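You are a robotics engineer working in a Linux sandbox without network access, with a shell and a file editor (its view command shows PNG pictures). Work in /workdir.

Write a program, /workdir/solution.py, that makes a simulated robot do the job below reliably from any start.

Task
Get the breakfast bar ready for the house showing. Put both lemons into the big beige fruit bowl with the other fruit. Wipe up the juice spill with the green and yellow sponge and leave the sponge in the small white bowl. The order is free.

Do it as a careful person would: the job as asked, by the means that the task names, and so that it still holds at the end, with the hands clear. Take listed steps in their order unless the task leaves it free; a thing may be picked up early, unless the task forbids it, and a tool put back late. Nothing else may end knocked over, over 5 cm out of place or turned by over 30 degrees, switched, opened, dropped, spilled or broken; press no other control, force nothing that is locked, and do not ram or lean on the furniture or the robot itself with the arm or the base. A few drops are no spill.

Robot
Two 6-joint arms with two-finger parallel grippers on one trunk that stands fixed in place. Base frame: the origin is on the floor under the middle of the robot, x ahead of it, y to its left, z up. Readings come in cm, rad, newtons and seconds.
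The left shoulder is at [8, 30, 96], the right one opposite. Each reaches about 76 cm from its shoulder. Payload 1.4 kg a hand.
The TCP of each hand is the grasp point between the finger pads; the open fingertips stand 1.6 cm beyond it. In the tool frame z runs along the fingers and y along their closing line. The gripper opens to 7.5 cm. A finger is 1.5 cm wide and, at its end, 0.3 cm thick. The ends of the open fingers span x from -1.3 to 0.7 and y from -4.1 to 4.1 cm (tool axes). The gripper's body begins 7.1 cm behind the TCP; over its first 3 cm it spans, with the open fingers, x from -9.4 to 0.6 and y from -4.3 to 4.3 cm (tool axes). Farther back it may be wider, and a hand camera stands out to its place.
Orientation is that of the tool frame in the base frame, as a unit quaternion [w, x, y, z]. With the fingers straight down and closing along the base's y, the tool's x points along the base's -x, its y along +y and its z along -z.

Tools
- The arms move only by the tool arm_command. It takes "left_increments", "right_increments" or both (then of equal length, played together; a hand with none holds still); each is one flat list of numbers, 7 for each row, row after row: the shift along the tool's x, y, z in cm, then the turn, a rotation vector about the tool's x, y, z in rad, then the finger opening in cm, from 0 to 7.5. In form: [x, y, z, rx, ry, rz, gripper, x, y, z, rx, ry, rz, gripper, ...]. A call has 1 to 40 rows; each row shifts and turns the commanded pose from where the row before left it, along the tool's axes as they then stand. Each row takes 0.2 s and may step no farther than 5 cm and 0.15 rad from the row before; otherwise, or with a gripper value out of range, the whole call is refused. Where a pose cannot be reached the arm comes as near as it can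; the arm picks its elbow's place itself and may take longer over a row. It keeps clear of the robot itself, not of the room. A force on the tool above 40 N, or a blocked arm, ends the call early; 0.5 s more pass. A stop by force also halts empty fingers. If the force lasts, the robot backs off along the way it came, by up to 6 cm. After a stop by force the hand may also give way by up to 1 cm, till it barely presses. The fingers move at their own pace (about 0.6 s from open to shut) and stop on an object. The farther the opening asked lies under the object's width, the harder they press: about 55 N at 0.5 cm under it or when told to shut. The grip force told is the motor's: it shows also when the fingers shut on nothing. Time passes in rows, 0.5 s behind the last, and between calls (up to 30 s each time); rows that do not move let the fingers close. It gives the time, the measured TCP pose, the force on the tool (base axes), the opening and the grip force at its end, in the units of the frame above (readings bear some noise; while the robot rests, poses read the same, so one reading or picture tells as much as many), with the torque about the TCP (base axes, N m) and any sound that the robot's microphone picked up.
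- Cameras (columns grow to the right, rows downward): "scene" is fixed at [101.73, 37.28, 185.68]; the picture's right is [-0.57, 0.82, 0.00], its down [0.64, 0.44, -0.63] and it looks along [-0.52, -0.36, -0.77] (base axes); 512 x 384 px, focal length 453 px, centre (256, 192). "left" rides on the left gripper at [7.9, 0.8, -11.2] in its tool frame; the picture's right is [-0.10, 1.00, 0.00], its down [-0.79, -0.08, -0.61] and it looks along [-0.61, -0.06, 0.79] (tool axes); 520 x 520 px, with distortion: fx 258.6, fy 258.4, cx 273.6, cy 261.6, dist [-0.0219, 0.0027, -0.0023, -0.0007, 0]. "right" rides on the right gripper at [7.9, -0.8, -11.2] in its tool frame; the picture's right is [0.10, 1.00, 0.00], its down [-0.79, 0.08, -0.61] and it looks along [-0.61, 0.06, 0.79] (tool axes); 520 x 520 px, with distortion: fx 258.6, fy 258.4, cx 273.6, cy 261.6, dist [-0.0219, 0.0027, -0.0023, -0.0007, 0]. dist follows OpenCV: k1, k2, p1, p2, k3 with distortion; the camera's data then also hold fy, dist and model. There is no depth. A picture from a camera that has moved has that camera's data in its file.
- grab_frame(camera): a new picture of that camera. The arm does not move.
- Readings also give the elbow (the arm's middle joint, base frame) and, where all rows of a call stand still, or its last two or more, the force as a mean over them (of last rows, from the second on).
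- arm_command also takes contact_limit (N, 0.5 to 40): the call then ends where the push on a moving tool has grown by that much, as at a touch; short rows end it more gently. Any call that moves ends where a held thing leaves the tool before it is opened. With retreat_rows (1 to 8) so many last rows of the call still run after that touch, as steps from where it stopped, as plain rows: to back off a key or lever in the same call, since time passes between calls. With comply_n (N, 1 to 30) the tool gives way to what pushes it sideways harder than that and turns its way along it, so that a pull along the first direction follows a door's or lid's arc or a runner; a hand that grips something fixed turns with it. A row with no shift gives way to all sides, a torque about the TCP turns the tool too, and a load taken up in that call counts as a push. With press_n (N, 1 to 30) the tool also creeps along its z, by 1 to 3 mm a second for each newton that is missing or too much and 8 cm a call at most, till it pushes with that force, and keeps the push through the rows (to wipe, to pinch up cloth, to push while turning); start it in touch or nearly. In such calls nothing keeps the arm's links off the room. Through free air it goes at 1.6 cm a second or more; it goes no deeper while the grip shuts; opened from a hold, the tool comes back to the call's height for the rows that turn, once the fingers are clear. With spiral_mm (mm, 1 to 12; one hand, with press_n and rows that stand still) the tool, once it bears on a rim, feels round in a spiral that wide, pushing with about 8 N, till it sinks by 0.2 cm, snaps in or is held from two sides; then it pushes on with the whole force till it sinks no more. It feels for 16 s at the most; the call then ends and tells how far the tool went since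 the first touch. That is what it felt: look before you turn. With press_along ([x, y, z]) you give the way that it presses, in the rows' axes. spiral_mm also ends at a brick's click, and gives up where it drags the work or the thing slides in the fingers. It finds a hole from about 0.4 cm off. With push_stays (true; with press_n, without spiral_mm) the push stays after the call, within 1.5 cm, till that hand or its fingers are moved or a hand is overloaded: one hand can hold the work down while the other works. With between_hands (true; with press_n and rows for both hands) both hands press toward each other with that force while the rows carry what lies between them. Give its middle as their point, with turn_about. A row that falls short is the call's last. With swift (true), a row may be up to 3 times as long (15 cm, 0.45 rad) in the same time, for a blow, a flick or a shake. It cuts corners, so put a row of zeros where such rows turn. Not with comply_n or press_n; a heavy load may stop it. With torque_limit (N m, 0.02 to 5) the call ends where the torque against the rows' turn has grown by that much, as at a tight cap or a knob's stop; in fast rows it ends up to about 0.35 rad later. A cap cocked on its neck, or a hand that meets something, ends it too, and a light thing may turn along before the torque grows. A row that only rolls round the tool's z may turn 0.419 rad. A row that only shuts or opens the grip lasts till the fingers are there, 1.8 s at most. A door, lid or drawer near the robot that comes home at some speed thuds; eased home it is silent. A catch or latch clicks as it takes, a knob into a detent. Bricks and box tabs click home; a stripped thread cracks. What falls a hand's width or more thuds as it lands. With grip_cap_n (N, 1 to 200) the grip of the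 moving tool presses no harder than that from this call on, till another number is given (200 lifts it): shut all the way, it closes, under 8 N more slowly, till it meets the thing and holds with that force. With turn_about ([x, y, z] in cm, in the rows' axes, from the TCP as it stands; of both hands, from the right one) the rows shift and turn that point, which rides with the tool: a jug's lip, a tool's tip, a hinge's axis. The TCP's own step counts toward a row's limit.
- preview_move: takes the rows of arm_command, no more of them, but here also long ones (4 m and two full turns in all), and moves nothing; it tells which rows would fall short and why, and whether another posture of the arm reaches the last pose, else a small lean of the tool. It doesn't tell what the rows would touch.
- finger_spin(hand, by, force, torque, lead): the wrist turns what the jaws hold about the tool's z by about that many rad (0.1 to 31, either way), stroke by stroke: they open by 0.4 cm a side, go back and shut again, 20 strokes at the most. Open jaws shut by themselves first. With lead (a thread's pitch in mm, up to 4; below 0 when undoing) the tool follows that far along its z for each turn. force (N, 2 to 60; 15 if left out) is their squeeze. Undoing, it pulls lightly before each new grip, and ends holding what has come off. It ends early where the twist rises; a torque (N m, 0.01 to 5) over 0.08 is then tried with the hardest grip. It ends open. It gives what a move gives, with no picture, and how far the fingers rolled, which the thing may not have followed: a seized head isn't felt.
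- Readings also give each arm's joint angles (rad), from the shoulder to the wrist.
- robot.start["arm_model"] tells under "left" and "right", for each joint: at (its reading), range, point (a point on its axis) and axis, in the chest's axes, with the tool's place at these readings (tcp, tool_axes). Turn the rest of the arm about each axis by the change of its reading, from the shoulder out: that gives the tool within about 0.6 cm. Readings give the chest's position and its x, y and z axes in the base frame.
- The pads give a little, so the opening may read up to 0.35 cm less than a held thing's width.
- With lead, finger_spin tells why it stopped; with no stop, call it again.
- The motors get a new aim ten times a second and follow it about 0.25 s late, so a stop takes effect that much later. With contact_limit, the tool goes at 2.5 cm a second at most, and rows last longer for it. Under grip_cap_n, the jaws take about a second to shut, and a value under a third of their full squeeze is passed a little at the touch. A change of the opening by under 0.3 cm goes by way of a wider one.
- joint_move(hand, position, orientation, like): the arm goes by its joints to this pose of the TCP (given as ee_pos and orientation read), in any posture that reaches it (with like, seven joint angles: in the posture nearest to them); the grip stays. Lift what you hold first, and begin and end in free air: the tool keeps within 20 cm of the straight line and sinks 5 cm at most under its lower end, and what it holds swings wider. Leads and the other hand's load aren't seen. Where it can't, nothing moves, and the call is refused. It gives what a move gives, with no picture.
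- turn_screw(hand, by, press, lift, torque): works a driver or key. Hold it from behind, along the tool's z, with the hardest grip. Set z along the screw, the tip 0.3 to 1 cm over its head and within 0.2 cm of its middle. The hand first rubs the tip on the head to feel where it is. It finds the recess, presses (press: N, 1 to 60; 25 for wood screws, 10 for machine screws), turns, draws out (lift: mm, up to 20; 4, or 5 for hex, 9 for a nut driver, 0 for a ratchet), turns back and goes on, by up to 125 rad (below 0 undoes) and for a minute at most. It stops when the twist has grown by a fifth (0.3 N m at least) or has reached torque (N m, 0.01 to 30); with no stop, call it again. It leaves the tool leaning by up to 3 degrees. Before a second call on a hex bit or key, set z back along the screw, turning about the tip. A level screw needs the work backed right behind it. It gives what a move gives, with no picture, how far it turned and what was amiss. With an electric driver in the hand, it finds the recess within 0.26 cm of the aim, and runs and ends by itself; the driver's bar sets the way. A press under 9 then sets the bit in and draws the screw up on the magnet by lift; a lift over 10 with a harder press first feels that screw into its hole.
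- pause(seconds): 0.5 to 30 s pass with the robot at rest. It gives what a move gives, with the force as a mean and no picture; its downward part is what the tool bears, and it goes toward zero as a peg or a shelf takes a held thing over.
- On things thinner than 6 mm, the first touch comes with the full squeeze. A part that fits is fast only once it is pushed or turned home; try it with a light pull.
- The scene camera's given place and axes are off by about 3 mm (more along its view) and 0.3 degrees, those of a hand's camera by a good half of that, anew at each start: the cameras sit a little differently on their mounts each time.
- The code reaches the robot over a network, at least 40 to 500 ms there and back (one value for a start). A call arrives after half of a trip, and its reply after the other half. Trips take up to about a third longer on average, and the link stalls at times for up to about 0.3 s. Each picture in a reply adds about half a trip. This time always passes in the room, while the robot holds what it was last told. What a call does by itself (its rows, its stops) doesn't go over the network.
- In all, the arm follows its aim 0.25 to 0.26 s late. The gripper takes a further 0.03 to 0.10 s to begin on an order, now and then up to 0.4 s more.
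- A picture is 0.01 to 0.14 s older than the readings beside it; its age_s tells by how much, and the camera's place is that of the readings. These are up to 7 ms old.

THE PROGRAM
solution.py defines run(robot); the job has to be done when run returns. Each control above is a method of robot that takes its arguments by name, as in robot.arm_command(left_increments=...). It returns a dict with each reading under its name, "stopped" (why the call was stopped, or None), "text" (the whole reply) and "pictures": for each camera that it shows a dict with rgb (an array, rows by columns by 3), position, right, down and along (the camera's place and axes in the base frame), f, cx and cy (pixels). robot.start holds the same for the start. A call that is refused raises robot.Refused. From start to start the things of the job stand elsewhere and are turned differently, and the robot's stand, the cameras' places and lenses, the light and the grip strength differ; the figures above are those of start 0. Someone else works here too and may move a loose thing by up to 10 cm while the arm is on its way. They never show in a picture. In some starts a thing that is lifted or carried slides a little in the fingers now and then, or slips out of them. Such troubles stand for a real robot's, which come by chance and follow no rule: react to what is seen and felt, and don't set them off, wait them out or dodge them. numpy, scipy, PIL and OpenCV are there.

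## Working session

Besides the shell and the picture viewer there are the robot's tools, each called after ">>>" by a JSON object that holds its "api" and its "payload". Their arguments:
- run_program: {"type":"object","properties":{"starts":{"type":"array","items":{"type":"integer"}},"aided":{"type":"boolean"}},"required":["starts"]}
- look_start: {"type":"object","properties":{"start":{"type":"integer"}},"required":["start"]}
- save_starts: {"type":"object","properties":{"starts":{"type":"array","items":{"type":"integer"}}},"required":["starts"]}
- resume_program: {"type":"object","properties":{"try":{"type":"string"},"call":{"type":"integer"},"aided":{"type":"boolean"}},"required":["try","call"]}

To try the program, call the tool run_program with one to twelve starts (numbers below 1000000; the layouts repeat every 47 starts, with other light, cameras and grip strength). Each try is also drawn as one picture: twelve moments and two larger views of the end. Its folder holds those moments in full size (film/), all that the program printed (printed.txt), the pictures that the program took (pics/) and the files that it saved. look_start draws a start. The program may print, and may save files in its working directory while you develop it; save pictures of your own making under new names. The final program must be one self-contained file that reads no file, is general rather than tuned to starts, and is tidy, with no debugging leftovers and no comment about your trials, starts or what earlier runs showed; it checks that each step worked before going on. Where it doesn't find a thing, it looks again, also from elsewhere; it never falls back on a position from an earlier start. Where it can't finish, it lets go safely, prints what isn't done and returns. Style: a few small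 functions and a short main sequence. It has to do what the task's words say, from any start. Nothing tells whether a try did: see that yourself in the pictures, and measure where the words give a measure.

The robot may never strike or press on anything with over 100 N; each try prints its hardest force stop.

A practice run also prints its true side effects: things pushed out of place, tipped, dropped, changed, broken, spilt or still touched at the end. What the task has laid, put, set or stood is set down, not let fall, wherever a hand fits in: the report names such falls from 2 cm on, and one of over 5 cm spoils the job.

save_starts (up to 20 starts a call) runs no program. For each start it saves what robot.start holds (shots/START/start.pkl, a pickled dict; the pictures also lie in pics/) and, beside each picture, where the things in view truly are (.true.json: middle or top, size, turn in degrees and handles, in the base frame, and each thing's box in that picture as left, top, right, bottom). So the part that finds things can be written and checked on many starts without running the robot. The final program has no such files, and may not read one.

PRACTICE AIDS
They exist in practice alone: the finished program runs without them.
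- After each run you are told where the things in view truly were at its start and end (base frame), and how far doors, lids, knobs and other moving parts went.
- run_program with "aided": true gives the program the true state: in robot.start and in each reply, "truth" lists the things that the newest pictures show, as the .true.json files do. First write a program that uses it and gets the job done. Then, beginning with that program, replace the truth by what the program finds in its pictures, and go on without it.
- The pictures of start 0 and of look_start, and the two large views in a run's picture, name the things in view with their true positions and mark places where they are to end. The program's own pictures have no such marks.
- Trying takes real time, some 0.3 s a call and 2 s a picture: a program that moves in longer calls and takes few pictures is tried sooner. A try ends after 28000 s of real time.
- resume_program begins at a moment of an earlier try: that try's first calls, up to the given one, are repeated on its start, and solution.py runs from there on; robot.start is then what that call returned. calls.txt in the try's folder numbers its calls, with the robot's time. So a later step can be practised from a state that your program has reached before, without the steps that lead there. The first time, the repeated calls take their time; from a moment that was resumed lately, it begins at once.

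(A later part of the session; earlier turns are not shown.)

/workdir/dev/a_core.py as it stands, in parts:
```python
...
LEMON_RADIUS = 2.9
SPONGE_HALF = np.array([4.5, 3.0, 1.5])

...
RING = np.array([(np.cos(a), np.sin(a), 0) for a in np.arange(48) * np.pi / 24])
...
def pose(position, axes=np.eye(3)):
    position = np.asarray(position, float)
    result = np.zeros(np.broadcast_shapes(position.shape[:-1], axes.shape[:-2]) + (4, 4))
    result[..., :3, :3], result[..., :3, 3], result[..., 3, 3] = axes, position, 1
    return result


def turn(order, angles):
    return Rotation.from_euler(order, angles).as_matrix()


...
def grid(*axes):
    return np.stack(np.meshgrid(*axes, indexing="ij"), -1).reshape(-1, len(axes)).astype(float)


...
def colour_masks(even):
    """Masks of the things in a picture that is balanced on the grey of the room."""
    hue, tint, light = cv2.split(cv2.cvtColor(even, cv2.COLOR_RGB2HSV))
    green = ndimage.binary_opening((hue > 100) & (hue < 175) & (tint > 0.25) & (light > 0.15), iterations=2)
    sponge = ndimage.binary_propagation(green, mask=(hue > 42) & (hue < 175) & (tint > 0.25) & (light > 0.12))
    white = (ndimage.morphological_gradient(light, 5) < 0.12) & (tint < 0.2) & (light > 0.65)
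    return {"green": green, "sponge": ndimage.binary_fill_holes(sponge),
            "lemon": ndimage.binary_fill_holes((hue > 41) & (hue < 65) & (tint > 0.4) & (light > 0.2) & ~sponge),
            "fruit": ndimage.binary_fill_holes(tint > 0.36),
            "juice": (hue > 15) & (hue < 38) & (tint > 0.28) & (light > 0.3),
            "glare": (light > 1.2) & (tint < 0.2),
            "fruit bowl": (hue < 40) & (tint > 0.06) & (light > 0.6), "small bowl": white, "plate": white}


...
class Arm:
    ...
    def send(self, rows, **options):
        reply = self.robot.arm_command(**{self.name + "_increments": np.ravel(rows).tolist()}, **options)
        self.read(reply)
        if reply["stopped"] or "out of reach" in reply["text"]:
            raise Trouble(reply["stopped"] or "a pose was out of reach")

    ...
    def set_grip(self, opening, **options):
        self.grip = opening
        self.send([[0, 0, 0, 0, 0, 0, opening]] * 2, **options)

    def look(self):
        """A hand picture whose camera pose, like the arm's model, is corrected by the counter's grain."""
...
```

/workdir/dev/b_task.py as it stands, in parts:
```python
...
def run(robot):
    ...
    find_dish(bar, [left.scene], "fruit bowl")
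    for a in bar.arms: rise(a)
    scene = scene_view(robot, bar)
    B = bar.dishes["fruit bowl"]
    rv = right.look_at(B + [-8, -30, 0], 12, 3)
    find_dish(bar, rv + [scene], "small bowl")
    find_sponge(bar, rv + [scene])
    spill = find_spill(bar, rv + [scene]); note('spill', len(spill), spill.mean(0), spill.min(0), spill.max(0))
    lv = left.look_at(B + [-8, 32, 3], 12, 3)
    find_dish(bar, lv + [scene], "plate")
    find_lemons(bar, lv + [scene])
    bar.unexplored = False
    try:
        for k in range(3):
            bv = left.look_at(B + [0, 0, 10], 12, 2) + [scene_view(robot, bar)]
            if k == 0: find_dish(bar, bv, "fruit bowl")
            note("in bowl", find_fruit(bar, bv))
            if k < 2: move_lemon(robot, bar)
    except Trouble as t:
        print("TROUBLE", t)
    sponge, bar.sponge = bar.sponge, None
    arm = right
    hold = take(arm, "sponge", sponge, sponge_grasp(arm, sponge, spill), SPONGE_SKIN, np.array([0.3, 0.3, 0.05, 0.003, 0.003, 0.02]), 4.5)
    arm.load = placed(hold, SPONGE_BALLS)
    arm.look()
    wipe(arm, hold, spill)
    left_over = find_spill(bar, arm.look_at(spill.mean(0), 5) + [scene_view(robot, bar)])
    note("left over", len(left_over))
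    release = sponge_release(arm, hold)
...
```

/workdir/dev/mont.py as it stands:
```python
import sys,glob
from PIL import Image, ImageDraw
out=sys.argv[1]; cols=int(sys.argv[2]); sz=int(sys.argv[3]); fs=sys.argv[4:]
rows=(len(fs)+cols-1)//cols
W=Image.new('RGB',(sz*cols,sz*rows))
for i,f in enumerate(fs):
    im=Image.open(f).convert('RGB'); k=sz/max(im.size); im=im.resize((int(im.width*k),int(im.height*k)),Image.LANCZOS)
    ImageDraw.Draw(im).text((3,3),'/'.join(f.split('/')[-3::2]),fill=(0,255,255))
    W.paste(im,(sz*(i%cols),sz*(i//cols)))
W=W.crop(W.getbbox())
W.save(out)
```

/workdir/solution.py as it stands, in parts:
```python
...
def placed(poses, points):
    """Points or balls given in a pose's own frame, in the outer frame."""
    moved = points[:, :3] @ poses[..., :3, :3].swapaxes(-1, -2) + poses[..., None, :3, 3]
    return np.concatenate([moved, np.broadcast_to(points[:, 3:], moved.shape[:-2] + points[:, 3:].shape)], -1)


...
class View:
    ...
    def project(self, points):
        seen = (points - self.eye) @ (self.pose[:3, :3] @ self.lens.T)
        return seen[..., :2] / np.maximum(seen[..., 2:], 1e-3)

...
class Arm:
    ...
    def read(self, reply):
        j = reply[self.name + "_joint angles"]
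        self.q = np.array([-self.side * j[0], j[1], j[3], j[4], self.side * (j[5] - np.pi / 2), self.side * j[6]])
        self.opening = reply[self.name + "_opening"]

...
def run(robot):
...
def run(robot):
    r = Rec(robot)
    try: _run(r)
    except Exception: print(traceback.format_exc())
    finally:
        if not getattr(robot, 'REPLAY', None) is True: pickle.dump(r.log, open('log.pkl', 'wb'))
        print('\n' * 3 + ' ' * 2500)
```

```bash
cd /workdir && sed -n 298,312p dev/a_core.py; tail -n 45 runs/005_start5/printed.txt | cut -c1-330; echo ------; tail -n 40 runs/005_start0/printed.txt | cut -c1-330; ls runs/005_start0/pics | tail -4; python dev/mont.py /tmp/m.png 2 520 runs/005_start5/pics/088_right.png runs/005_start5/pics/091_right.png
```

```text
    def solve(self, poses, spare=1.0):
        """Joint angles for tool poses, and whether each is reached with something to spare."""
        q = inverse(pose(-self.base - self.errors[6:9]) @ poses) - self.errors[:6] - self.errors[12:]
        return q, self.allowed(q, poses, spare)

    def allowed(self, q, poses, spare=0.0):
        margin = spare * np.array([0, 0, 0.15, 0.05, 0, 0.03])
        camera = placed(poses, CAMERA[None])[..., 0, :] - self.base
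        outward = camera[..., 0] * np.cos(q[..., 0]) + camera[..., 1] * np.sin(q[..., 0]) - 2
        off_upper_arm = outward * np.cos(q[..., 1]) - camera[..., 2] * np.sin(q[..., 1])
        return ((q > JOINT_MIN + margin) & (q < JOINT_MAX - margin)).all(-1) & (off_upper_arm > 9)

    def balls(self):
        return np.vstack([hand_balls(self.opening), self.load])

    jump [0. 0. 0.] [-0.5  0.2  0.2  4.3  0.6  2.6] [ 1.1  0.7 -0.1  0.1  0.   0. ] [0. 0. 0. 0. 0. 0.]
#67 l n=11 t=159.2 [40.85, 6.09, 117.47] F[5.2, -5.3, 7.3] o=7.46 g=0.1 
    q [-0.7   0.24  0.9   1.35  0.49  1.38] true [ 40.87   7.47 116.21] lag [ 0.3  -0.27 -0.62]
#68 grab_frame {'camera': 'left'}
    jump [0. 0. 0.] [-0.5  0.2  0.2  4.3  0.6  2.6] [ 1.1  0.7 -0.1  0.1  0.   0. ] [0. 0. 0. 0. 0. 0.]
#69 grab_frame {'camera': 'scene'}
    ball lemon [ 46.4   18.6  104.29] 0.54
    ball lemon [ 50.4   23.   107.15] 0.5
    ball fruit [ 48.8   5.  102.3] 0.5
    ball fruit [ 58.     3.4  100.04] 0.4
    ball fruit [ 62.8   16.6  100.14] 0.37
    ball fruit [61.2   9.8  97.87] 0.36
    ball fruit [ 49.2   14.2  100.28] 0.31
    ball fruit [ 52.8   20.6  101.92] 0.27
    ball fruit [52.8   8.6  98.01] 0.26
    ball fruit [56.  15.8 97.6] 0.23
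    in bowl 2
    strokes [ inf  inf  inf  inf  inf  inf  inf 3.92 2.87 2.88 1.91 1.61 1.03 0.89 0.86 0.83 1.1  4.14  inf  inf  inf] [-2.63 -2.66 -2.67 -2.64 -2.57 -2.48 -2.35  0.72  1.23  1.23  1.21  0.92  1.28  1.55  1.72  1.62  0.84  0.07 -3.39 -3.52 -3.82] [0 0 0 0 0 0 0 4 4 4 3 2 2 2 2 2 1 0 0 0 0]
    grasp 0.9 gap 1.03 [3.14 0.   0.  ] z [ 0.75  0.01 -0.66]
#70 r n=13 t=174.3 [40.12, -12.71, 101.73] F[3.3, 2.0, 1.6] o=7.5 g=0.1 
    q [ 0.61 -0.12  1.98  0.49 -0.42 -0.39] true [ 40.18 -12.61 101.2 ] lag [ 0.23 -0.07 -0.13]
#71 grab_frame {'camera': 'right'}
    jump [0. 0. 0.] [-0.1 -0.   0.   2.5 -0.2 -1.6] [ 0.7  0.6  0.   0.  -0.   0. ] [0. 0. 0. 0. 0. 0.]
    fit sponge [ 42.84 -12.53  94.01] [-1.   -0.01 -0.  ] 232 [0.13 0.22 0.44] [ 0.08  0.13  0.72 -0.04 -0.85 -0.08]
#72 r n=3 t=175.8 [40.92, -12.47, 99.81] F[-0.4, 0.8, 1.4] o=7.5 g=0.1 
    q [ 0.6  -0.1   2.05  0.36 -0.43 -0.39] true [ 40.95 -12.43  99.21] lag [-0.22  0.13  0.57]
#73 r n=1 t=176.6 [41.14, -12.54, 99.18] F[-2.9, -1.6, -1.7] o=7.5 g=0.0 
    q [ 0.6  -0.08  2.06  0.35 -0.43 -0.39] true [ 41.16 -12.44  98.56] lag [ 0.03  0.09 -0.19]
#74 grab_frame {'camera': 'right'}
    jump [0. 0. 0.] [-0.1 -0.   0.   2.5 -0.2 -1.6] [ 0.7  0.6  0.   0.  -0.   0. ] [0. 0. 0. 0. 0. 0.]
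    fit sponge [ 43.03 -12.94  93.87] [-1.    0.02  0.  ] 245 [0.1  0.57 1.91] [-0.65  1.39 -2.82  0.02 -0.48 -1.54]
Traceback (most recent call last):
  File "solution.py", line 831, in run
    try: _run(r)
         ~~~~^^^
  File "solution.py", line 781, in run
    hold = take(arm, "sponge", sponge, sponge_grasp(arm, sponge, spill), SPONGE_SKIN, np.array([0.3, 0.3, 0.05, 0.003, 0.003, 0.02]), 4.5)
  File "solution.py", line 609, in take
    raise Trouble(f"the {name} is no longer where it was")
<run_path>.Trouble: the sponge is no longer where it was




                                                                                                                                                                                                                                                                                                                                          
------
#75 grab_frame {'camera': 'scene'}
    ball lemon [ 56.6    7.8  105.01] 0.55
    ball lemon [ 54.6   -0.2  103.81] 0.52
    ball fruit [ 59.   -5.4 102.6] 0.5
    ball fruit [ 62.6   10.2  101.92] 0.47
    ball fruit [ 72.6    6.2  100.14] 0.45
    ball fruit [ 67.8   -7.   100.04] 0.42
    ball fruit [ 59.     3.4  100.23] 0.31
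    ball fruit [71.   -0.6  97.87] 0.31
    ball fruit [66.2  5.4 97.6] 0.3
    ball fruit [63.4  -1.8  97.71] 0.29
    in bowl 2
    strokes [ inf  inf  inf  inf  inf  inf  inf  inf  inf  inf  inf  inf  inf  inf 2.05 1.97 2.46 4.52  inf  inf  inf] [-2.55 -2.54 -2.56 -2.62 -2.69 -2.57 -2.78 -3.14 -3.31 -3.44 -3.04 -3.44 -4.15 -4.72  1.03  1.07  0.84  0.03 -4.22 -3.69 -3.85] [0 0 0 0 0 0 0 0 0 0 0 0 0 0 3 3 3 1 0 0 0]
    grasp 2.04 gap 0.9 [0. 0. 0.] z [ 0.72  0.28 -0.64]
#76 r n=9 t=180.1 [45.22, -28.04, 101.15] F[3.1, -2.4, 3.2] o=7.5 g=0.1 
    q [-0.05 -0.09  1.98  0.44  0.32  0.3 ] true [ 44.89 -27.82 101.43] lag [-0.09 -0.28  0.08]
#77 grab_frame {'camera': 'right'}
    jump [0. 0. 0.] [ 0.  -0.2 -0.1 -0.4  0.5  2.6] [-0.5  0.2 -0.  -0.  -0.   0. ] [0. 0. 0. 0. 0. 0.]
    fit sponge [ 47.96 -26.4   94.09] [0.92 0.4  0.03] 210 [0.11 0.15 0.29] [ 0.6   0.08  0.93  0.32  0.63 -0.3 ]
#78 r n=4 t=181.9 [46.69, -27.22, 98.81] F[-0.5, -1.0, 1.7] o=7.5 g=0.1 
    q [-0.02 -0.04  2.04  0.3   0.29  0.28] true [ 46.33 -27.03  99.14] lag [ 0.01 -0.05  0.45]
#79 r n=1 t=182.6 [46.72, -27.15, 98.35] F[-0.6, -1.5, 1.5] o=7.5 g=0.1 
    q [-0.02 -0.03  2.04  0.3   0.28  0.28] true [ 46.38 -26.94  98.67] lag [ 0.06  0.04 -0.11]
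#80 grab_frame {'camera': 'right'}
    jump [0. 0. 0.] [ 0.  -0.2 -0.1 -0.4  0.5  2.6] [-0.5  0.2 -0.  -0.  -0.   0. ] [0. 0. 0. 0. 0. 0.]
    fit sponge [ 48.38 -26.54  93.79] [ 0.93  0.36 -0.  ] 235 [0.14 0.52 1.59] [ 1.08 -0.93 -6.63 -0.15 10.98 -2.28]
Traceback (most recent call last):
  File "solution.py", line 831, in run
    try: _run(r)
         ~~~~^^^
  File "solution.py", line 781, in run
    hold = take(arm, "sponge", sponge, sponge_grasp(arm, sponge, spill), SPONGE_SKIN, np.array([0.3, 0.3, 0.05, 0.003, 0.003, 0.02]), 4.5)
  File "solution.py", line 609, in take
    raise Trouble(f"the {name} is no longer where it was")
<run_path>.Trouble: the sponge is no longer where it was




                                                                                                                                                                                                                                                                                                                                          
098_right.json
098_right.png
101_right.json
101_right.png
```

View /tmp/m.png

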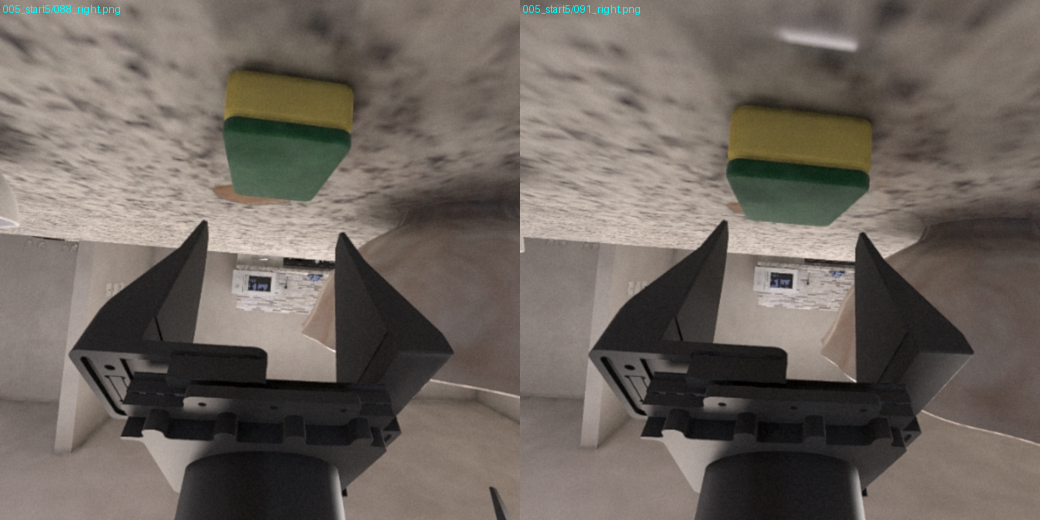

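```bash
cd /workdir && cat > dev/replay.py <<'EOF'
"""Replay a run's log through its own solution.py; hook(name) lets me stop and inspect."""
import pickle, sys, types, numpy as np
class End(BaseException): pass
class Replay:
    REPLAY = True
    class Refused(Exception): pass
    def __init__(s, log, upto=None):
        s.log = log; s.start = log[0][2]; s.i = 0; s.upto = upto or len(log)
    def __getattr__(s, n):
        def f(**k):
            s.i += 1
            if s.i >= s.upto: raise End()
            assert s.log[s.i][0] == n, (s.i, n, s.log[s.i][0])
            return s.log[s.i][2]
        return f
def load(run, src=None):
    m = types.ModuleType('sol'); exec(compile(open(src or run + '/solution.py').read(), 'solution.py', 'exec'), m.__dict__)
    return m, pickle.load(open(run + '/log.pkl', 'rb'))
def play(m, log, upto=None, quiet=True):
    import io, contextlib
    r = Replay(log, upto); m.R = r
    with contextlib.redirect_stdout(io.StringIO() if quiet else sys.stdout):
        try: m.run(r)
        except End: pass
EOF
cat > /tmp/t1.py <<'EOF'
import sys; sys.path.insert(0,'/workdir/dev')
from replay import *
import cv2
m,log=load('/workdir/runs/005_start5')
rec=[]
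f0=m.fit_outline
def f(bar,views,mask,skin,guesses,play,others=()):
    r=f0(bar,views,mask,skin,guesses,play,others); rec.append((views,mask,skin,guesses[0],r)); return r
m.fit_outline=f
play(m,log)
ims=[]
for views,mask,skin,g,r in rec[-2:]:
    v=views[0]; im=v.rgb.copy(); M=v.masks[mask]
    im[M&~m.ndimage.binary_erosion(M)]=(255,0,0)
    for p in v.project(m.placed(g,skin)): cv2.circle(im,p.astype(int).tolist(),2,(0,0,255),-1)
    im[v.free==0]//=2
    ims.append(im); print(v.eye)
cv2.imwrite('/tmp/m.png',np.hstack(ims)[...,::-1])
EOF
time python /tmp/t1.py
```

```text
[ 26.48 -13.7  102.66]
[ 27.43 -13.42  99.78]
real	1m3.128s
user	0m41.776s
sys	0m22.260s
```

View /tmp/m.png

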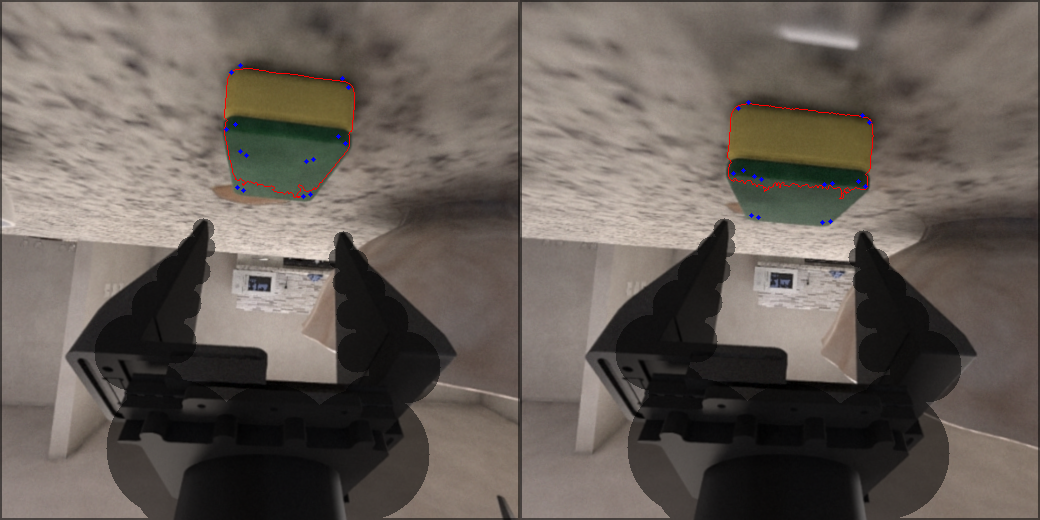

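```bash
cd /workdir && python - <<'EOF'
s=open('dev/a_core.py').read()
s=s.replace("mask=(hue > 42) & (hue < 175) & (tint > 0.25) & (light > 0.12))","mask=(hue > 42) & (hue < 175) & (tint > np.where(hue > 100, 0.1, 0.25)) & (light > 0.12))")
open('dev/a_core.py','w').write(s)
s=open('dev/b_task.py').read()
a=s.index("    lv = left.look_at"); b=s.index("    sponge, bar.sponge = bar.sponge, None")
s=s[:a]+"    bar.unexplored = False\n"+s[b:]
open('dev/b_sponge.py','w').write(s)
EOF
cat dev/a_core.py dev/b_sponge.py dev/z_debug.py > solution.py; nproc; echo $OMP_NUM_THREADS
```

```text
2
```

>>> {"api": "run_program", "payload": {"starts": [5,0], "aided": true}}

```text
start 5: the program ran to its end; ended at 33 s after 15 calls; force stops 0; side effects: sponge is still touched; sponge was laid on the spill, not wiped over it; picture: runs/006_start5/film.png
truly, at the start (base frame, cm): lemon middle [45.2, 43.7, 96.2], turned 63.0 degrees; fruit bowl middle [57.0, 11.0, 100.5], turned 90.0 degrees; lemon middle [54.5, 41.8, 95.8], turned 140.0 degrees; sponge middle [43.0, -13.0, 94.1]; cereal bowl middle [45.9, -40.7, 95.9], turned -175.0 degrees; side plate middle [51.0, 41.0, 93.5], turned 90.0 degrees; orange middle [52.8, 20.1, 101.6], turned -53.0 degrees; apple middle [49.3, 13.7, 100.0], turned -152.0 degrees; orange middle [55.9, 15.4, 97.7], turned 90.0 degrees
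truly, at the end (base frame, cm): lemon middle [45.2, 43.7, 96.2], turned 63.0 degrees; fruit bowl middle [57.0, 11.0, 100.5], turned 90.0 degrees; lemon middle [54.5, 41.8, 95.8], turned 140.0 degrees; sponge middle [43.2, -13.0, 94.2]; cereal bowl middle [45.9, -40.7, 95.9], turned -175.0 degrees; orange middle [49.2, 4.5, 101.8], turned 22.0 degrees; apple middle [57.9, 3.1, 99.6], turned -100.0 degrees; orange middle [53.5, 8.5, 97.5], turned 132.0 degrees; side plate middle [51.0, 41.0, 93.5], turned 90.0 degrees; apple middle [49.3, 13.7, 100.0], turned -152.0 degrees; orange middle [60.8, 9.4, 97.6], turned 167.0 degrees; orange middle [55.9, 15.4, 97.7], turned 90.0 degrees; orange middle [52.8, 20.1, 101.6], turned -53.0 degrees; apple middle [62.9, 16.3, 99.4], turned -51.0 degrees

start 0: the program ran to its end; ended at 33 s after 17 calls; force stops 0; side effects: sponge is still touched; sponge was laid on the spill, not wiped over it; picture: runs/006_start0/film.png
truly, at the start (base frame, cm): lemon middle [55.2, 33.7, 96.2], turned 63.0 degrees; fruit bowl middle [67.0, 1.0, 100.5], turned 90.0 degrees; lemon middle [64.5, 31.8, 95.8], turned 140.0 degrees; sponge middle [48.1, -26.6, 94.1]; cereal bowl middle [54.6, -41.9, 95.9], turned -106.0 degrees; side plate middle [61.0, 31.0, 93.5], turned 90.0 degrees; orange middle [59.2, -5.5, 101.8], turned 22.0 degrees; orange middle [62.8, 10.1, 101.6], turned -53.0 degrees; apple middle [59.3, 3.7, 100.0], turned -152.0 degrees; orange middle [65.9, 5.4, 97.7], turned 90.0 degrees; orange middle [63.5, -1.5, 97.5], turned 132.0 degrees
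truly, at the end (base frame, cm): lemon middle [55.2, 33.7, 96.2], turned 63.0 degrees; fruit bowl middle [67.0, 1.0, 100.5], turned 90.0 degrees; lemon middle [64.5, 31.8, 95.8], turned 140.0 degrees; sponge middle [48.3, -26.7, 94.2]; cereal bowl middle [54.6, -41.9, 95.9], turned -106.0 degrees; orange middle [59.2, -5.5, 101.8], turned 22.0 degrees; apple middle [67.9, -6.9, 99.6], turned -100.0 degrees; orange middle [63.5, -1.5, 97.5], turned 132.0 degrees; side plate middle [61.0, 31.0, 93.5], turned 90.0 degrees; apple middle [59.3, 3.7, 100.0], turned -152.0 degrees; orange middle [70.8, -0.6, 97.6], turned 167.0 degrees; orange middle [65.9, 5.4, 97.7], turned 90.0 degrees; orange middle [62.8, 10.1, 101.6], turned -53.0 degrees; apple middle [72.9, 6.3, 99.4], turned -51.0 degrees
```

```bash
cd /workdir && tail -n 42 runs/006_start5/printed.txt | cut -c1-330; echo ------; tail -n 32 runs/006_start0/printed.txt | cut -c1-330; python dev/mont.py /tmp/m.png 2 520 $(ls runs/006_start5/pics/*.png | tail -2)
```

```text
    dish small bowl [ 45.8 -40.2  92.5] 0.95
    fit sponge [ 42.82 -12.57  94.15] [-1.   -0.03  0.01] 433 [0.17 0.23 0.34] [-0.01  0.09  1.48 -1.98 -0.6   0.03]
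    spill 548 [ 56.64 -14.37  92.5 ] [ 53.  -18.6  92.5] [60.2 -9.9 92.5]
    strokes [ inf  inf  inf  inf  inf  inf  inf 4.08 2.69 2.66 2.13 1.32 1.05 0.91 0.86 0.83 1.1  4.31  inf  inf  inf] [-2.65 -2.62 -2.62 -2.66 -2.67 -2.57 -2.44  0.67  0.77  0.78  1.06  1.08  1.31  1.4   1.57  1.61  0.84  0.07 -3.54 -3.56 -3.83] [0 0 0 0 0 0 0 4 3 3 3 2 2 2 2 2 1 1 0 0 0]
    grasp 0.9 gap 1.13 [3.14 0.   0.  ] z [ 0.75  0.04 -0.66]
#8 r n=13 t=26.4 [39.78, -12.75, 101.94] F[5.5, 2.7, 2.9] o=7.5 g=0.1 
    q [ 0.6  -0.13  1.98  0.5  -0.38 -0.38] true [ 39.92 -12.65 101.45] lag [-0.05  0.09 -0.06]
#9 grab_frame {'camera': 'right'}
    jump [0. 0. 0.] [-0.1 -0.1  0.   2.6 -0.1 -1.7] [ 0.9  0.6  0.   0.  -0.   0. ] [0. 0. 0. 0. 0. 0.]
    fit sponge [ 42.29 -12.5   94.6 ] [-1.   -0.01  0.01] 216 [0.05 0.07 0.1 ] [ 1.79 -0.32  9.02  0.06 -1.12 -1.3 ]
#10 r n=3 t=27.8 [40.26, -12.72, 100.43] F[0.3, 1.1, 1.0] o=7.5 g=0.1 
    q [ 0.59 -0.13  2.05  0.39 -0.39 -0.38] true [ 40.39 -12.66  99.84] lag [-0.27 -0.06  0.61]
#11 r n=1 t=28.6 [40.5, -12.66, 99.85] F[-1.9, -0.7, 0.6] o=7.5 g=0.1 
    q [ 0.59 -0.11  2.06  0.37 -0.39 -0.38] true [ 40.62 -12.52  99.26] lag [ 0.01  0.1  -0.1 ]
#12 grab_frame {'camera': 'right'}
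    jump [0. 0. 0.] [-0.1 -0.1  0.   2.6 -0.1 -1.7] [ 0.9  0.6  0.   0.  -0.   0. ] [0. 0. 0. 0. 0. 0.]
    fit sponge [ 42.29 -12.6   94.47] [-1.   -0.    0.01] 218 [0.05 0.07 0.09] [-0.03  0.35 -2.67 -0.04 -0.1  -0.17]
#13 r n=5 t=30.4 [42.23, -12.81, 96.07] F[-0.5, 0.6, 2.0] o=7.5 g=0.0 
    q [ 0.56 -0.02  2.13  0.22 -0.37 -0.35] true [ 42.32 -12.67  95.52] lag [ 0.03 -0.04  0.07]
#14 grab_frame {'camera': 'right'}
    jump [0. 0. 0.] [-0.1 -0.1  0.   2.6 -0.1 -1.7] [ 0.9  0.6  0.   0.  -0.   0. ] [0. 0. 0. 0. 0. 0.]
#15 r n=2 t=32.7 [42.42, -12.62, 96.24] F[-2.3, -1.8, 0.2] o=4.43 g=5.7 stopped in row 2 (right hand): the held thing left the tool; the commanded pose is now the measured one
Traceback (most recent call last):
  File "solution.py", line 820, in run
    try: _run(r)
         ~~~~^^^
  File "solution.py", line 770, in run
    hold = take(arm, "sponge", sponge, sponge_grasp(arm, sponge, spill), SPONGE_SKIN, np.array([0.3, 0.3, 0.05, 0.003, 0.003, 0.02]), 4.5)
  File "solution.py", line 615, in take
    arm.set_grip(squeeze, grip_cap_n=30)
    ~~~~~~~~~~~~^^^^^^^^^^^^^^^^^^^^^^^^
  File "solution.py", line 367, in set_grip
    self.send([[0, 0, 0, 0, 0, 0, opening]] * 2, **options)
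    ~~~~~~~~~^^^^^^^^^^^^^^^^^^^^^^^^^^^^^^^^^^^^^^^^^^^^^^
  File "solution.py", line 322, in send
    raise Trouble(reply["stopped"] or "a pose was out of reach")
<run_path>.Trouble: stopped in row 2 (right hand): the held thing left the tool; the commanded pose is now the measured one




                                                                                                                                                                                                                                                                                                                                          
------
#12 r n=3 t=27.8 [46.01, -27.5, 99.29] F[0.8, -1.0, 1.7] o=7.5 g=0.1 
    q [-0.04 -0.08  2.07  0.28  0.32  0.25] true [ 45.65 -27.37  99.58] lag [-0.11 -0.08  0.5 ]
#13 r n=1 t=28.6 [46.06, -27.5, 98.75] F[-3.1, 0.0, -1.9] o=7.5 g=0.1 
    q [-0.04 -0.07  2.08  0.28  0.31  0.25] true [ 45.68 -27.32  99.05] lag [-0.06 -0.01 -0.13]
#14 grab_frame {'camera': 'right'}
    jump [0. 0. 0.] [ 0.1 -0.1 -0.1 -0.4  0.4  2.6] [-0.6  0.2  0.  -0.  -0.  -0. ] [0. 0. 0. 0. 0. 0.]
    fit sponge [ 47.38 -26.67  94.4 ] [ 0.92  0.39 -0.  ] 215 [0.04 0.05 0.08] [-0.23 -0.01 -1.97  0.28  0.94  0.22]
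#15 r n=5 t=30.5 [47.58, -26.77, 95.25] F[0.5, -1.1, 2.2] o=7.5 g=0.1 
    q [-0.02  0.03  2.12  0.14  0.3   0.23] true [ 47.21 -26.57  95.51] lag [-0.11  0.1   0.13]
#16 grab_frame {'camera': 'right'}
    jump [0. 0. 0.] [ 0.1 -0.1 -0.1 -0.4  0.4  2.6] [-0.6  0.2  0.  -0.  -0.  -0. ] [0. 0. 0. 0. 0. 0.]
#17 r n=2 t=32.9 [47.83, -26.88, 95.24] F[3.8, 0.8, 0.8] o=4.86 g=3.7 stopped in row 2 (right hand): the held thing left the tool; the commanded pose is now the measured one
Traceback (most recent call last):
  File "solution.py", line 820, in run
    try: _run(r)
         ~~~~^^^
  File "solution.py", line 770, in run
    hold = take(arm, "sponge", sponge, sponge_grasp(arm, sponge, spill), SPONGE_SKIN, np.array([0.3, 0.3, 0.05, 0.003, 0.003, 0.02]), 4.5)
  File "solution.py", line 615, in take
    arm.set_grip(squeeze, grip_cap_n=30)
    ~~~~~~~~~~~~^^^^^^^^^^^^^^^^^^^^^^^^
  File "solution.py", line 367, in set_grip
    self.send([[0, 0, 0, 0, 0, 0, opening]] * 2, **options)
    ~~~~~~~~~^^^^^^^^^^^^^^^^^^^^^^^^^^^^^^^^^^^^^^^^^^^^^^
  File "solution.py", line 322, in send
    raise Trouble(reply["stopped"] or "a pose was out of reach")
<run_path>.Trouble: stopped in row 2 (right hand): the held thing left the tool; the commanded pose is now the measured one




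                                                                                                                                                                                                                                                                                                                                          
```

View /workdir/runs/006_start5/film.png

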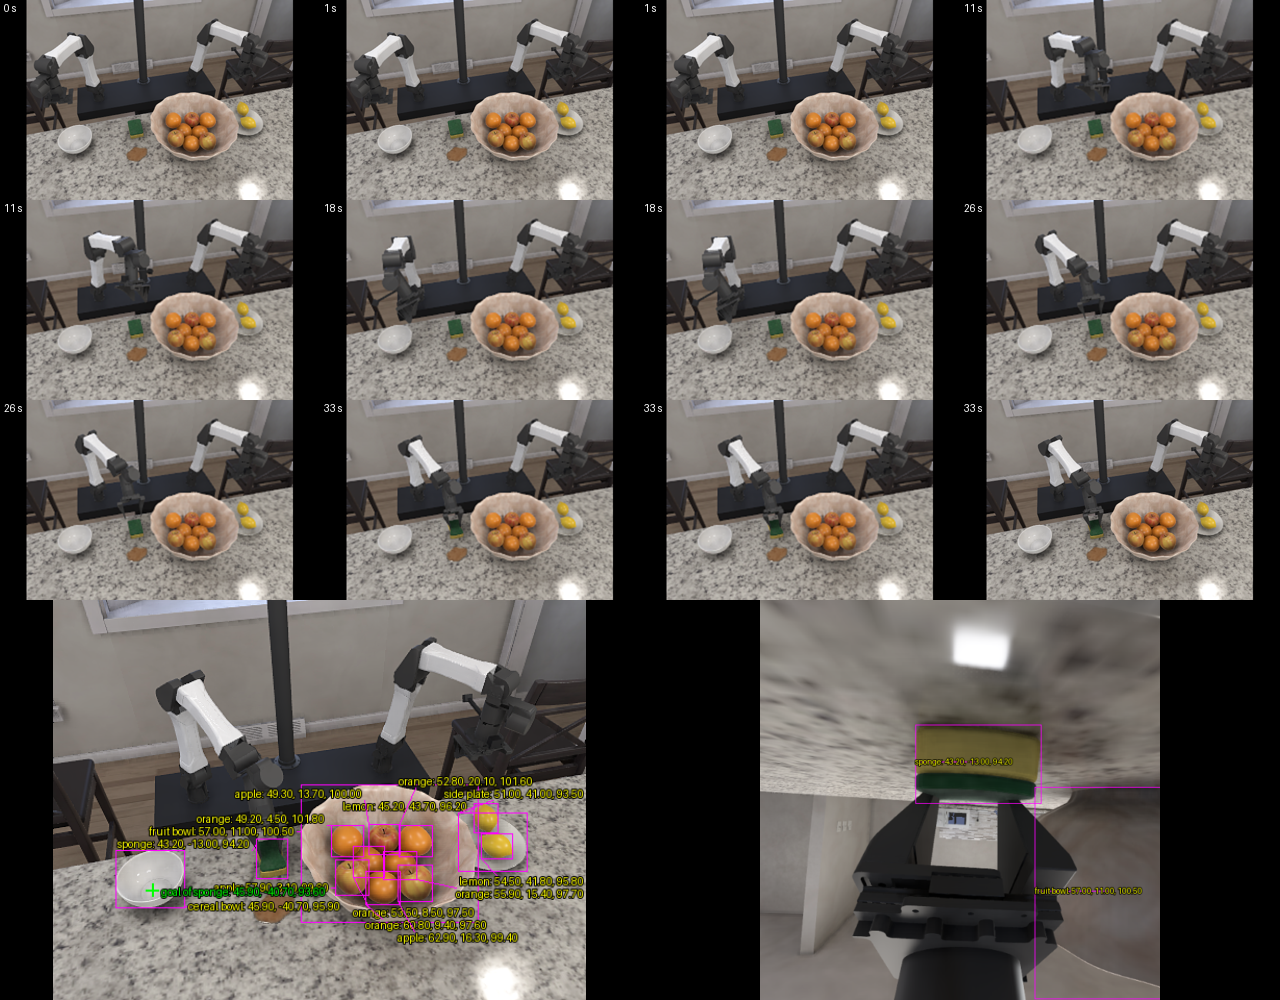

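```bash
cd /workdir && export OMP_NUM_THREADS=1 OPENBLAS_NUM_THREADS=1 && cat > /tmp/t2.py <<'EOF'
import sys; sys.path.insert(0,'/workdir/dev')
from replay import *
import cv2
from scipy.optimize import least_squares
for run in ('006_start5','006_start0'):
    m,log=load('/workdir/runs/'+run)
    rec=[]
    f0=m.fit_outline
    def f(bar,views,mask,skin,guesses,play,others=()):
        r=f0(bar,views,mask,skin,guesses,play,others); rec.append((views,mask,skin,guesses[0],r)); return r
    m.fit_outline=f
    play(m,log)
    views=[v for r in rec for v in r[0]]
    g=rec[0][4]
    outl=[]
    for v in views:
        M=v.masks['sponge']; rim=M&~m.ndimage.binary_erosion(M)&(v.free>0)
        px=np.argwhere(rim)[:,::-1].astype(float)
        outl.append((v,px@m.RING[:,:2].T,(g[:3,3]-v.eye)@v.pose[:3,2]/v.lens[0,0]))
    def mis(x):
        half=x[4:7]
        skin=np.vstack([m.grid([-1,1],[-1,1],[-1,1])*(half-c) for c in ([x[7],0,x[8]],[0,x[7],x[8]],[x[7],x[7],0])])
        P=m.pose(g[:3,3]+x[:3],m.turn('Z',x[3]+np.arctan2(g[1,0],g[0,0])))
        sh=m.placed(P,skin)
        return np.concatenate([s*(0.5+(e-(v.project(sh)@m.RING[:,:2].T).max(0)).max(1)) for v,e,s in outl])
    fit=least_squares(mis,[0,0,0,0,4.5,3,1.5,.5,.1],loss='soft_l1',f_scale=0.1)
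    print(fit.x.round(2), g[:3,3]+fit.x[:3], np.percentile(abs(fit.fun),[50,90]))
    print([t for t in log[0][2]['truth'] if 'sponge' in str(t)] if isinstance(log[0][2]['truth'],list) else log[0][2]['truth'].keys())
EOF
time python /tmp/t2.py
```

```text
[ 0.09  0.07  0.05 -0.03  4.69  3.2   1.61  0.51  0.14] [ 42.92 -12.5   94.2 ] [0.06 0.14]
[{'name': 'sponge', 'centre': [43.0, -13.0, 94.1], 'corners': [[38.5, -10.0, 95.4], [38.5, -16.0, 92.8], [47.5, -16.0, 92.8], [47.5, -10.0, 92.8]], 'top_z': 95.7}]
[ 0.14  0.14 -0.12  0.01  4.7   3.13  1.57  0.46  0.09] [ 47.93 -26.41  94.2 ] [0.06 0.19]
[{'name': 'sponge', 'centre': [48.1, -26.6, 94.1], 'corners': [[42.8, -25.6, 95.4], [45.2, -31.1, 92.8], [53.4, -27.6, 92.8], [51.0, -22.1, 94.2]], 'top_z': 95.7}]
real	0m28.329s
user	0m20.871s
sys	0m7.382s
```

```bash
cd /workdir && python - <<'EOF'
s=open('dev/a_core.py').read()
s=s.replace("SPONGE_HALF = np.array([4.5, 3.0, 1.5])","SPONGE_HALF = np.array([4.65, 3.15, 1.58])")
s=s.replace('''        if reply["stopped"] or "out of reach" in reply["text"]:''','''        if reply["stopped"] and "held thing" in reply["stopped"]: return
        if reply["stopped"] or "out of reach" in reply["text"]:''')
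open('dev/a_core.py','w').write(s)
s=open('dev/b_sponge.py').read()
s=s.replace('''    arm.set_grip(squeeze, grip_cap_n=30)
    arm.look()
''','''    for o in (6,5.5,5,4.5,4,3.5,3):
        arm.set_grip(o, grip_cap_n=200)
        arm.set_grip(o)
        arm.look()
''')
open('dev/b_sponge.py','w').write(s)
EOF
cat dev/a_core.py dev/b_sponge.py dev/z_debug.py > solution.py
```

```text
(no output)
```

>>> {"api": "run_program", "payload": {"starts": [5], "aided": true}}

```text
start 5: the program ran to its end; ended at 55 s after 37 calls; force stops 0; side effects: sponge is still touched; sponge was laid on the spill, not wiped over it; picture: runs/007_start5/film.png
truly, at the start (base frame, cm): lemon middle [45.2, 43.7, 96.2], turned 63.0 degrees; fruit bowl middle [57.0, 11.0, 100.5], turned 90.0 degrees; lemon middle [54.5, 41.8, 95.8], turned 140.0 degrees; sponge middle [43.0, -13.0, 94.1]; cereal bowl middle [45.9, -40.7, 95.9], turned -175.0 degrees; side plate middle [51.0, 41.0, 93.5], turned 90.0 degrees; orange middle [52.8, 20.1, 101.6], turned -53.0 degrees; apple middle [49.3, 13.7, 100.0], turned -152.0 degrees; orange middle [55.9, 15.4, 97.7], turned 90.0 degrees
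truly, at the end (base frame, cm): lemon middle [45.2, 43.7, 96.2], turned 63.0 degrees; fruit bowl middle [57.0, 11.0, 100.5], turned 90.0 degrees; lemon middle [54.5, 41.8, 95.8], turned 140.0 degrees; sponge middle [40.0, -13.5, 99.2]; cereal bowl middle [45.9, -40.7, 95.9], turned -175.0 degrees; orange middle [49.2, 4.5, 101.8], turned 22.0 degrees; apple middle [57.9, 3.1, 99.6], turned -100.0 degrees; orange middle [53.5, 8.5, 97.5], turned 132.0 degrees; side plate middle [51.0, 41.0, 93.5], turned 90.0 degrees; apple middle [49.3, 13.7, 100.0], turned -152.0 degrees; orange middle [60.8, 9.4, 97.6], turned 167.0 degrees; orange middle [55.9, 15.4, 97.7], turned 90.0 degrees; orange middle [52.8, 20.1, 101.6], turned -53.0 degrees; apple middle [62.9, 16.3, 99.4], turned -51.0 degrees
```

```bash
cd /workdir && grep -v -E "calib|jump|grab_fr" runs/007_start5/printed.txt | tail -n 72 | cut -c1-330; python dev/mont.py /tmp/m.png 5 300 $(ls runs/007_start5/pics/*.png | tail -20)
```

```text
    dish fruit bowl [57.  11.6 92.5] 0.91
#2 r n=13 t=4.4 [38.27, -23.57, 111.34] F[-1.6, -2.5, -2.9] o=7.5 g=0.0 
    q [ 0.27  0.1   1.2   1.43 -0.01  0.56] true [ 38.27 -23.58 111.32] lag [ 0.09 -0.24  0.15]
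#4 r n=14 t=9.9 [39.67, -8.7, 111.52] F[3.6, 1.6, 4.1] o=7.5 g=0.1 
    q [ 0.65  0.16  1.19  1.31 -0.45 -1.45] true [ 39.79  -8.73 111.12] lag [-0.1   0.12  0.4 ]
#6 r n=19 t=17.5 [46.25, -31.76, 111.42] F[1.6, -0.6, 2.7] o=7.5 g=0.0 
    q [-0.13  0.17  1.18  1.31  0.46  1.52] true [ 45.92 -31.2  110.89] lag [-0.01  0.03  0.17]
    dish small bowl [ 45.6 -40.2  92.5] 0.95
    fit sponge [ 42.89 -12.49  94.11] [-1.   -0.01 -0.  ] 431 [0.05 0.09 0.14] [-0.04  0.05  0.25  0.13  0.24  0.01]
    spill 548 [ 56.62 -14.36  92.5 ] [ 53.  -18.6  92.5] [60.2 -9.9 92.5]
    strokes [ inf  inf  inf  inf  inf  inf  inf 4.07 2.69 2.66 2.26 1.75 0.99 0.97 0.87 0.83 1.1  4.31  inf  inf  inf] [-2.5  -2.47 -2.47 -2.51 -2.57 -2.67 -2.6   0.67  0.77  0.78  0.99  1.44  1.41  1.35  1.41  1.56  0.84  0.07 -3.67 -3.7  -3.79] [0 0 0 0 0 0 0 4 3 3 3 3 2 2 2 2 1 1 0 0 0]
    grasp 0.9 gap 1.09 [3.14 0.   0.  ] z [ 0.75  0.   -0.66]
#8 r n=13 t=27.8 [39.85, -12.46, 101.36] F[0.2, -1.0, -0.7] o=7.5 g=0.1 
    q [ 0.62 -0.1   1.97  0.51 -0.43 -0.41] true [ 39.92 -12.36 100.87] lag [-0.07  0.14 -0.51]
    fit sponge [ 42.94 -12.51  94.18] [-1.  0. -0.] 214 [0.04 0.05 0.08] [-0.18  0.07  1.49 -0.02 -0.37 -0.42]
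#10 r n=3 t=29.3 [41.02, -12.48, 99.95] F[0.0, 1.9, 0.9] o=7.5 g=0.1 
    q [ 0.61 -0.09  2.05  0.36 -0.44 -0.39] true [ 41.1  -12.38  99.41] lag [-0.19  0.13  0.69]
#11 r n=1 t=30.1 [41.18, -12.7, 99.19] F[-1.5, -0.3, 0.3] o=7.5 g=0.1 
    q [ 0.6  -0.07  2.05  0.36 -0.44 -0.39] true [ 41.23 -12.6   98.65] lag [-0.02 -0.11 -0.22]
    fit sponge [ 42.98 -12.75  94.18] [-1.    0.01  0.  ] 226 [0.04 0.06 0.09] [-0.14  0.8  -0.09  0.04 -0.54 -0.61]
#13 r n=5 t=31.9 [42.96, -12.97, 95.8] F[-1.4, 0.6, 2.0] o=7.5 g=0.1 
    q [ 0.56  0.01  2.11  0.21 -0.41 -0.36] true [ 43.01 -12.82  95.23] lag [ 0.03 -0.07  0.15]
#15 r n=2 t=37.9 [42.97, -12.98, 95.77] F[-0.6, 0.9, 2.1] o=6.04 g=2.4 
#16 r n=2 t=38.8 [42.97, -12.99, 95.77] F[-1.5, 0.1, 1.8] o=6.04 g=1.7 
#18 r n=2 t=40.2 [43.11, -12.9, 95.85] F[1.0, 0.1, 1.5] o=5.52 g=4.0 
#19 r n=2 t=41.2 [43.11, -12.9, 95.84] F[0.0, 1.0, 1.6] o=5.52 g=4.0 
#21 r n=2 t=42.4 [43.12, -12.77, 95.91] F[0.1, 0.2, 0.3] o=5.05 g=5.4 stopped in row 2 (right hand): the held thing left the tool; the commanded pose is now the measured one
#22 r n=2 t=43.4 [43.13, -12.76, 95.91] F[0.7, 0.0, 0.8] o=5.05 g=5.1 
#24 r n=2 t=44.6 [43.21, -12.71, 95.99] F[-0.2, 0.0, 0.9] o=4.61 g=5.8 stopped in row 2 (right hand): the held thing left the tool; the commanded pose is now the measured one
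#25 r n=2 t=45.5 [43.22, -12.7, 96.0] F[-0.2, -0.5, 0.6] o=4.52 g=6.0 
#27 r n=2 t=47.1 [43.35, -12.65, 96.18] F[-0.4, 2.0, 1.3] o=4.12 g=10.8 stopped in row 2 (right hand): the held thing left the tool; the commanded pose is now the measured one
#28 r n=2 t=48.0 [43.34, -12.58, 96.19] F[-2.3, -3.1, -1.4] o=4.42 g=5.2 stopped in row 2 (right hand): the held thing left the tool; the commanded pose is now the measured one
#30 r n=2 t=49.2 [43.43, -12.72, 96.27] F[1.6, 1.7, 0.8] o=3.97 g=6.4 stopped in row 2 (right hand): the held thing left the tool; the commanded pose is now the measured one
#31 r n=2 t=50.2 [43.39, -12.61, 96.24] F[-0.1, -0.7, 0.7] o=3.62 g=8.4 
#33 r n=2 t=51.4 [43.52, -12.66, 96.37] F[-0.6, 1.3, -0.3] o=3.49 g=8.0 stopped in row 2 (right hand): the held thing left the tool; the commanded pose is now the measured one
#34 r n=2 t=52.3 [43.56, -12.66, 96.42] F[1.7, 2.8, 0.5] o=3.41 g=11.9 stopped in row 2 (right hand): the held thing left the tool; the commanded pose is now the measured one
#36 r n=7 t=54.5 [39.98, -12.99, 101.35] F[-0.1, -0.8, -3.1] o=3.08 g=10.2 
    q [ 0.61 -0.12  1.99  0.48 -0.43 -0.39] true [ 40.05 -12.93 100.8 ] lag [-0.04 -0.17 -0.65]
    strokes [inf] [-0.58] [0]
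Traceback (most recent call last):
  File "solution.py", line 823, in run
    try: _run(r)
         ~~~~^^^
  File "solution.py", line 776, in run
    wipe(arm, hold, spill)
    ~~~~^^^^^^^^^^^^^^^^^^
  File "solution.py", line 731, in wipe
    raise Trouble("the spill cannot be reached with this grip")
<run_path>.Trouble: the spill cannot be reached with this grip




                                                                                                                                                                                                                                                                                                                                          
```

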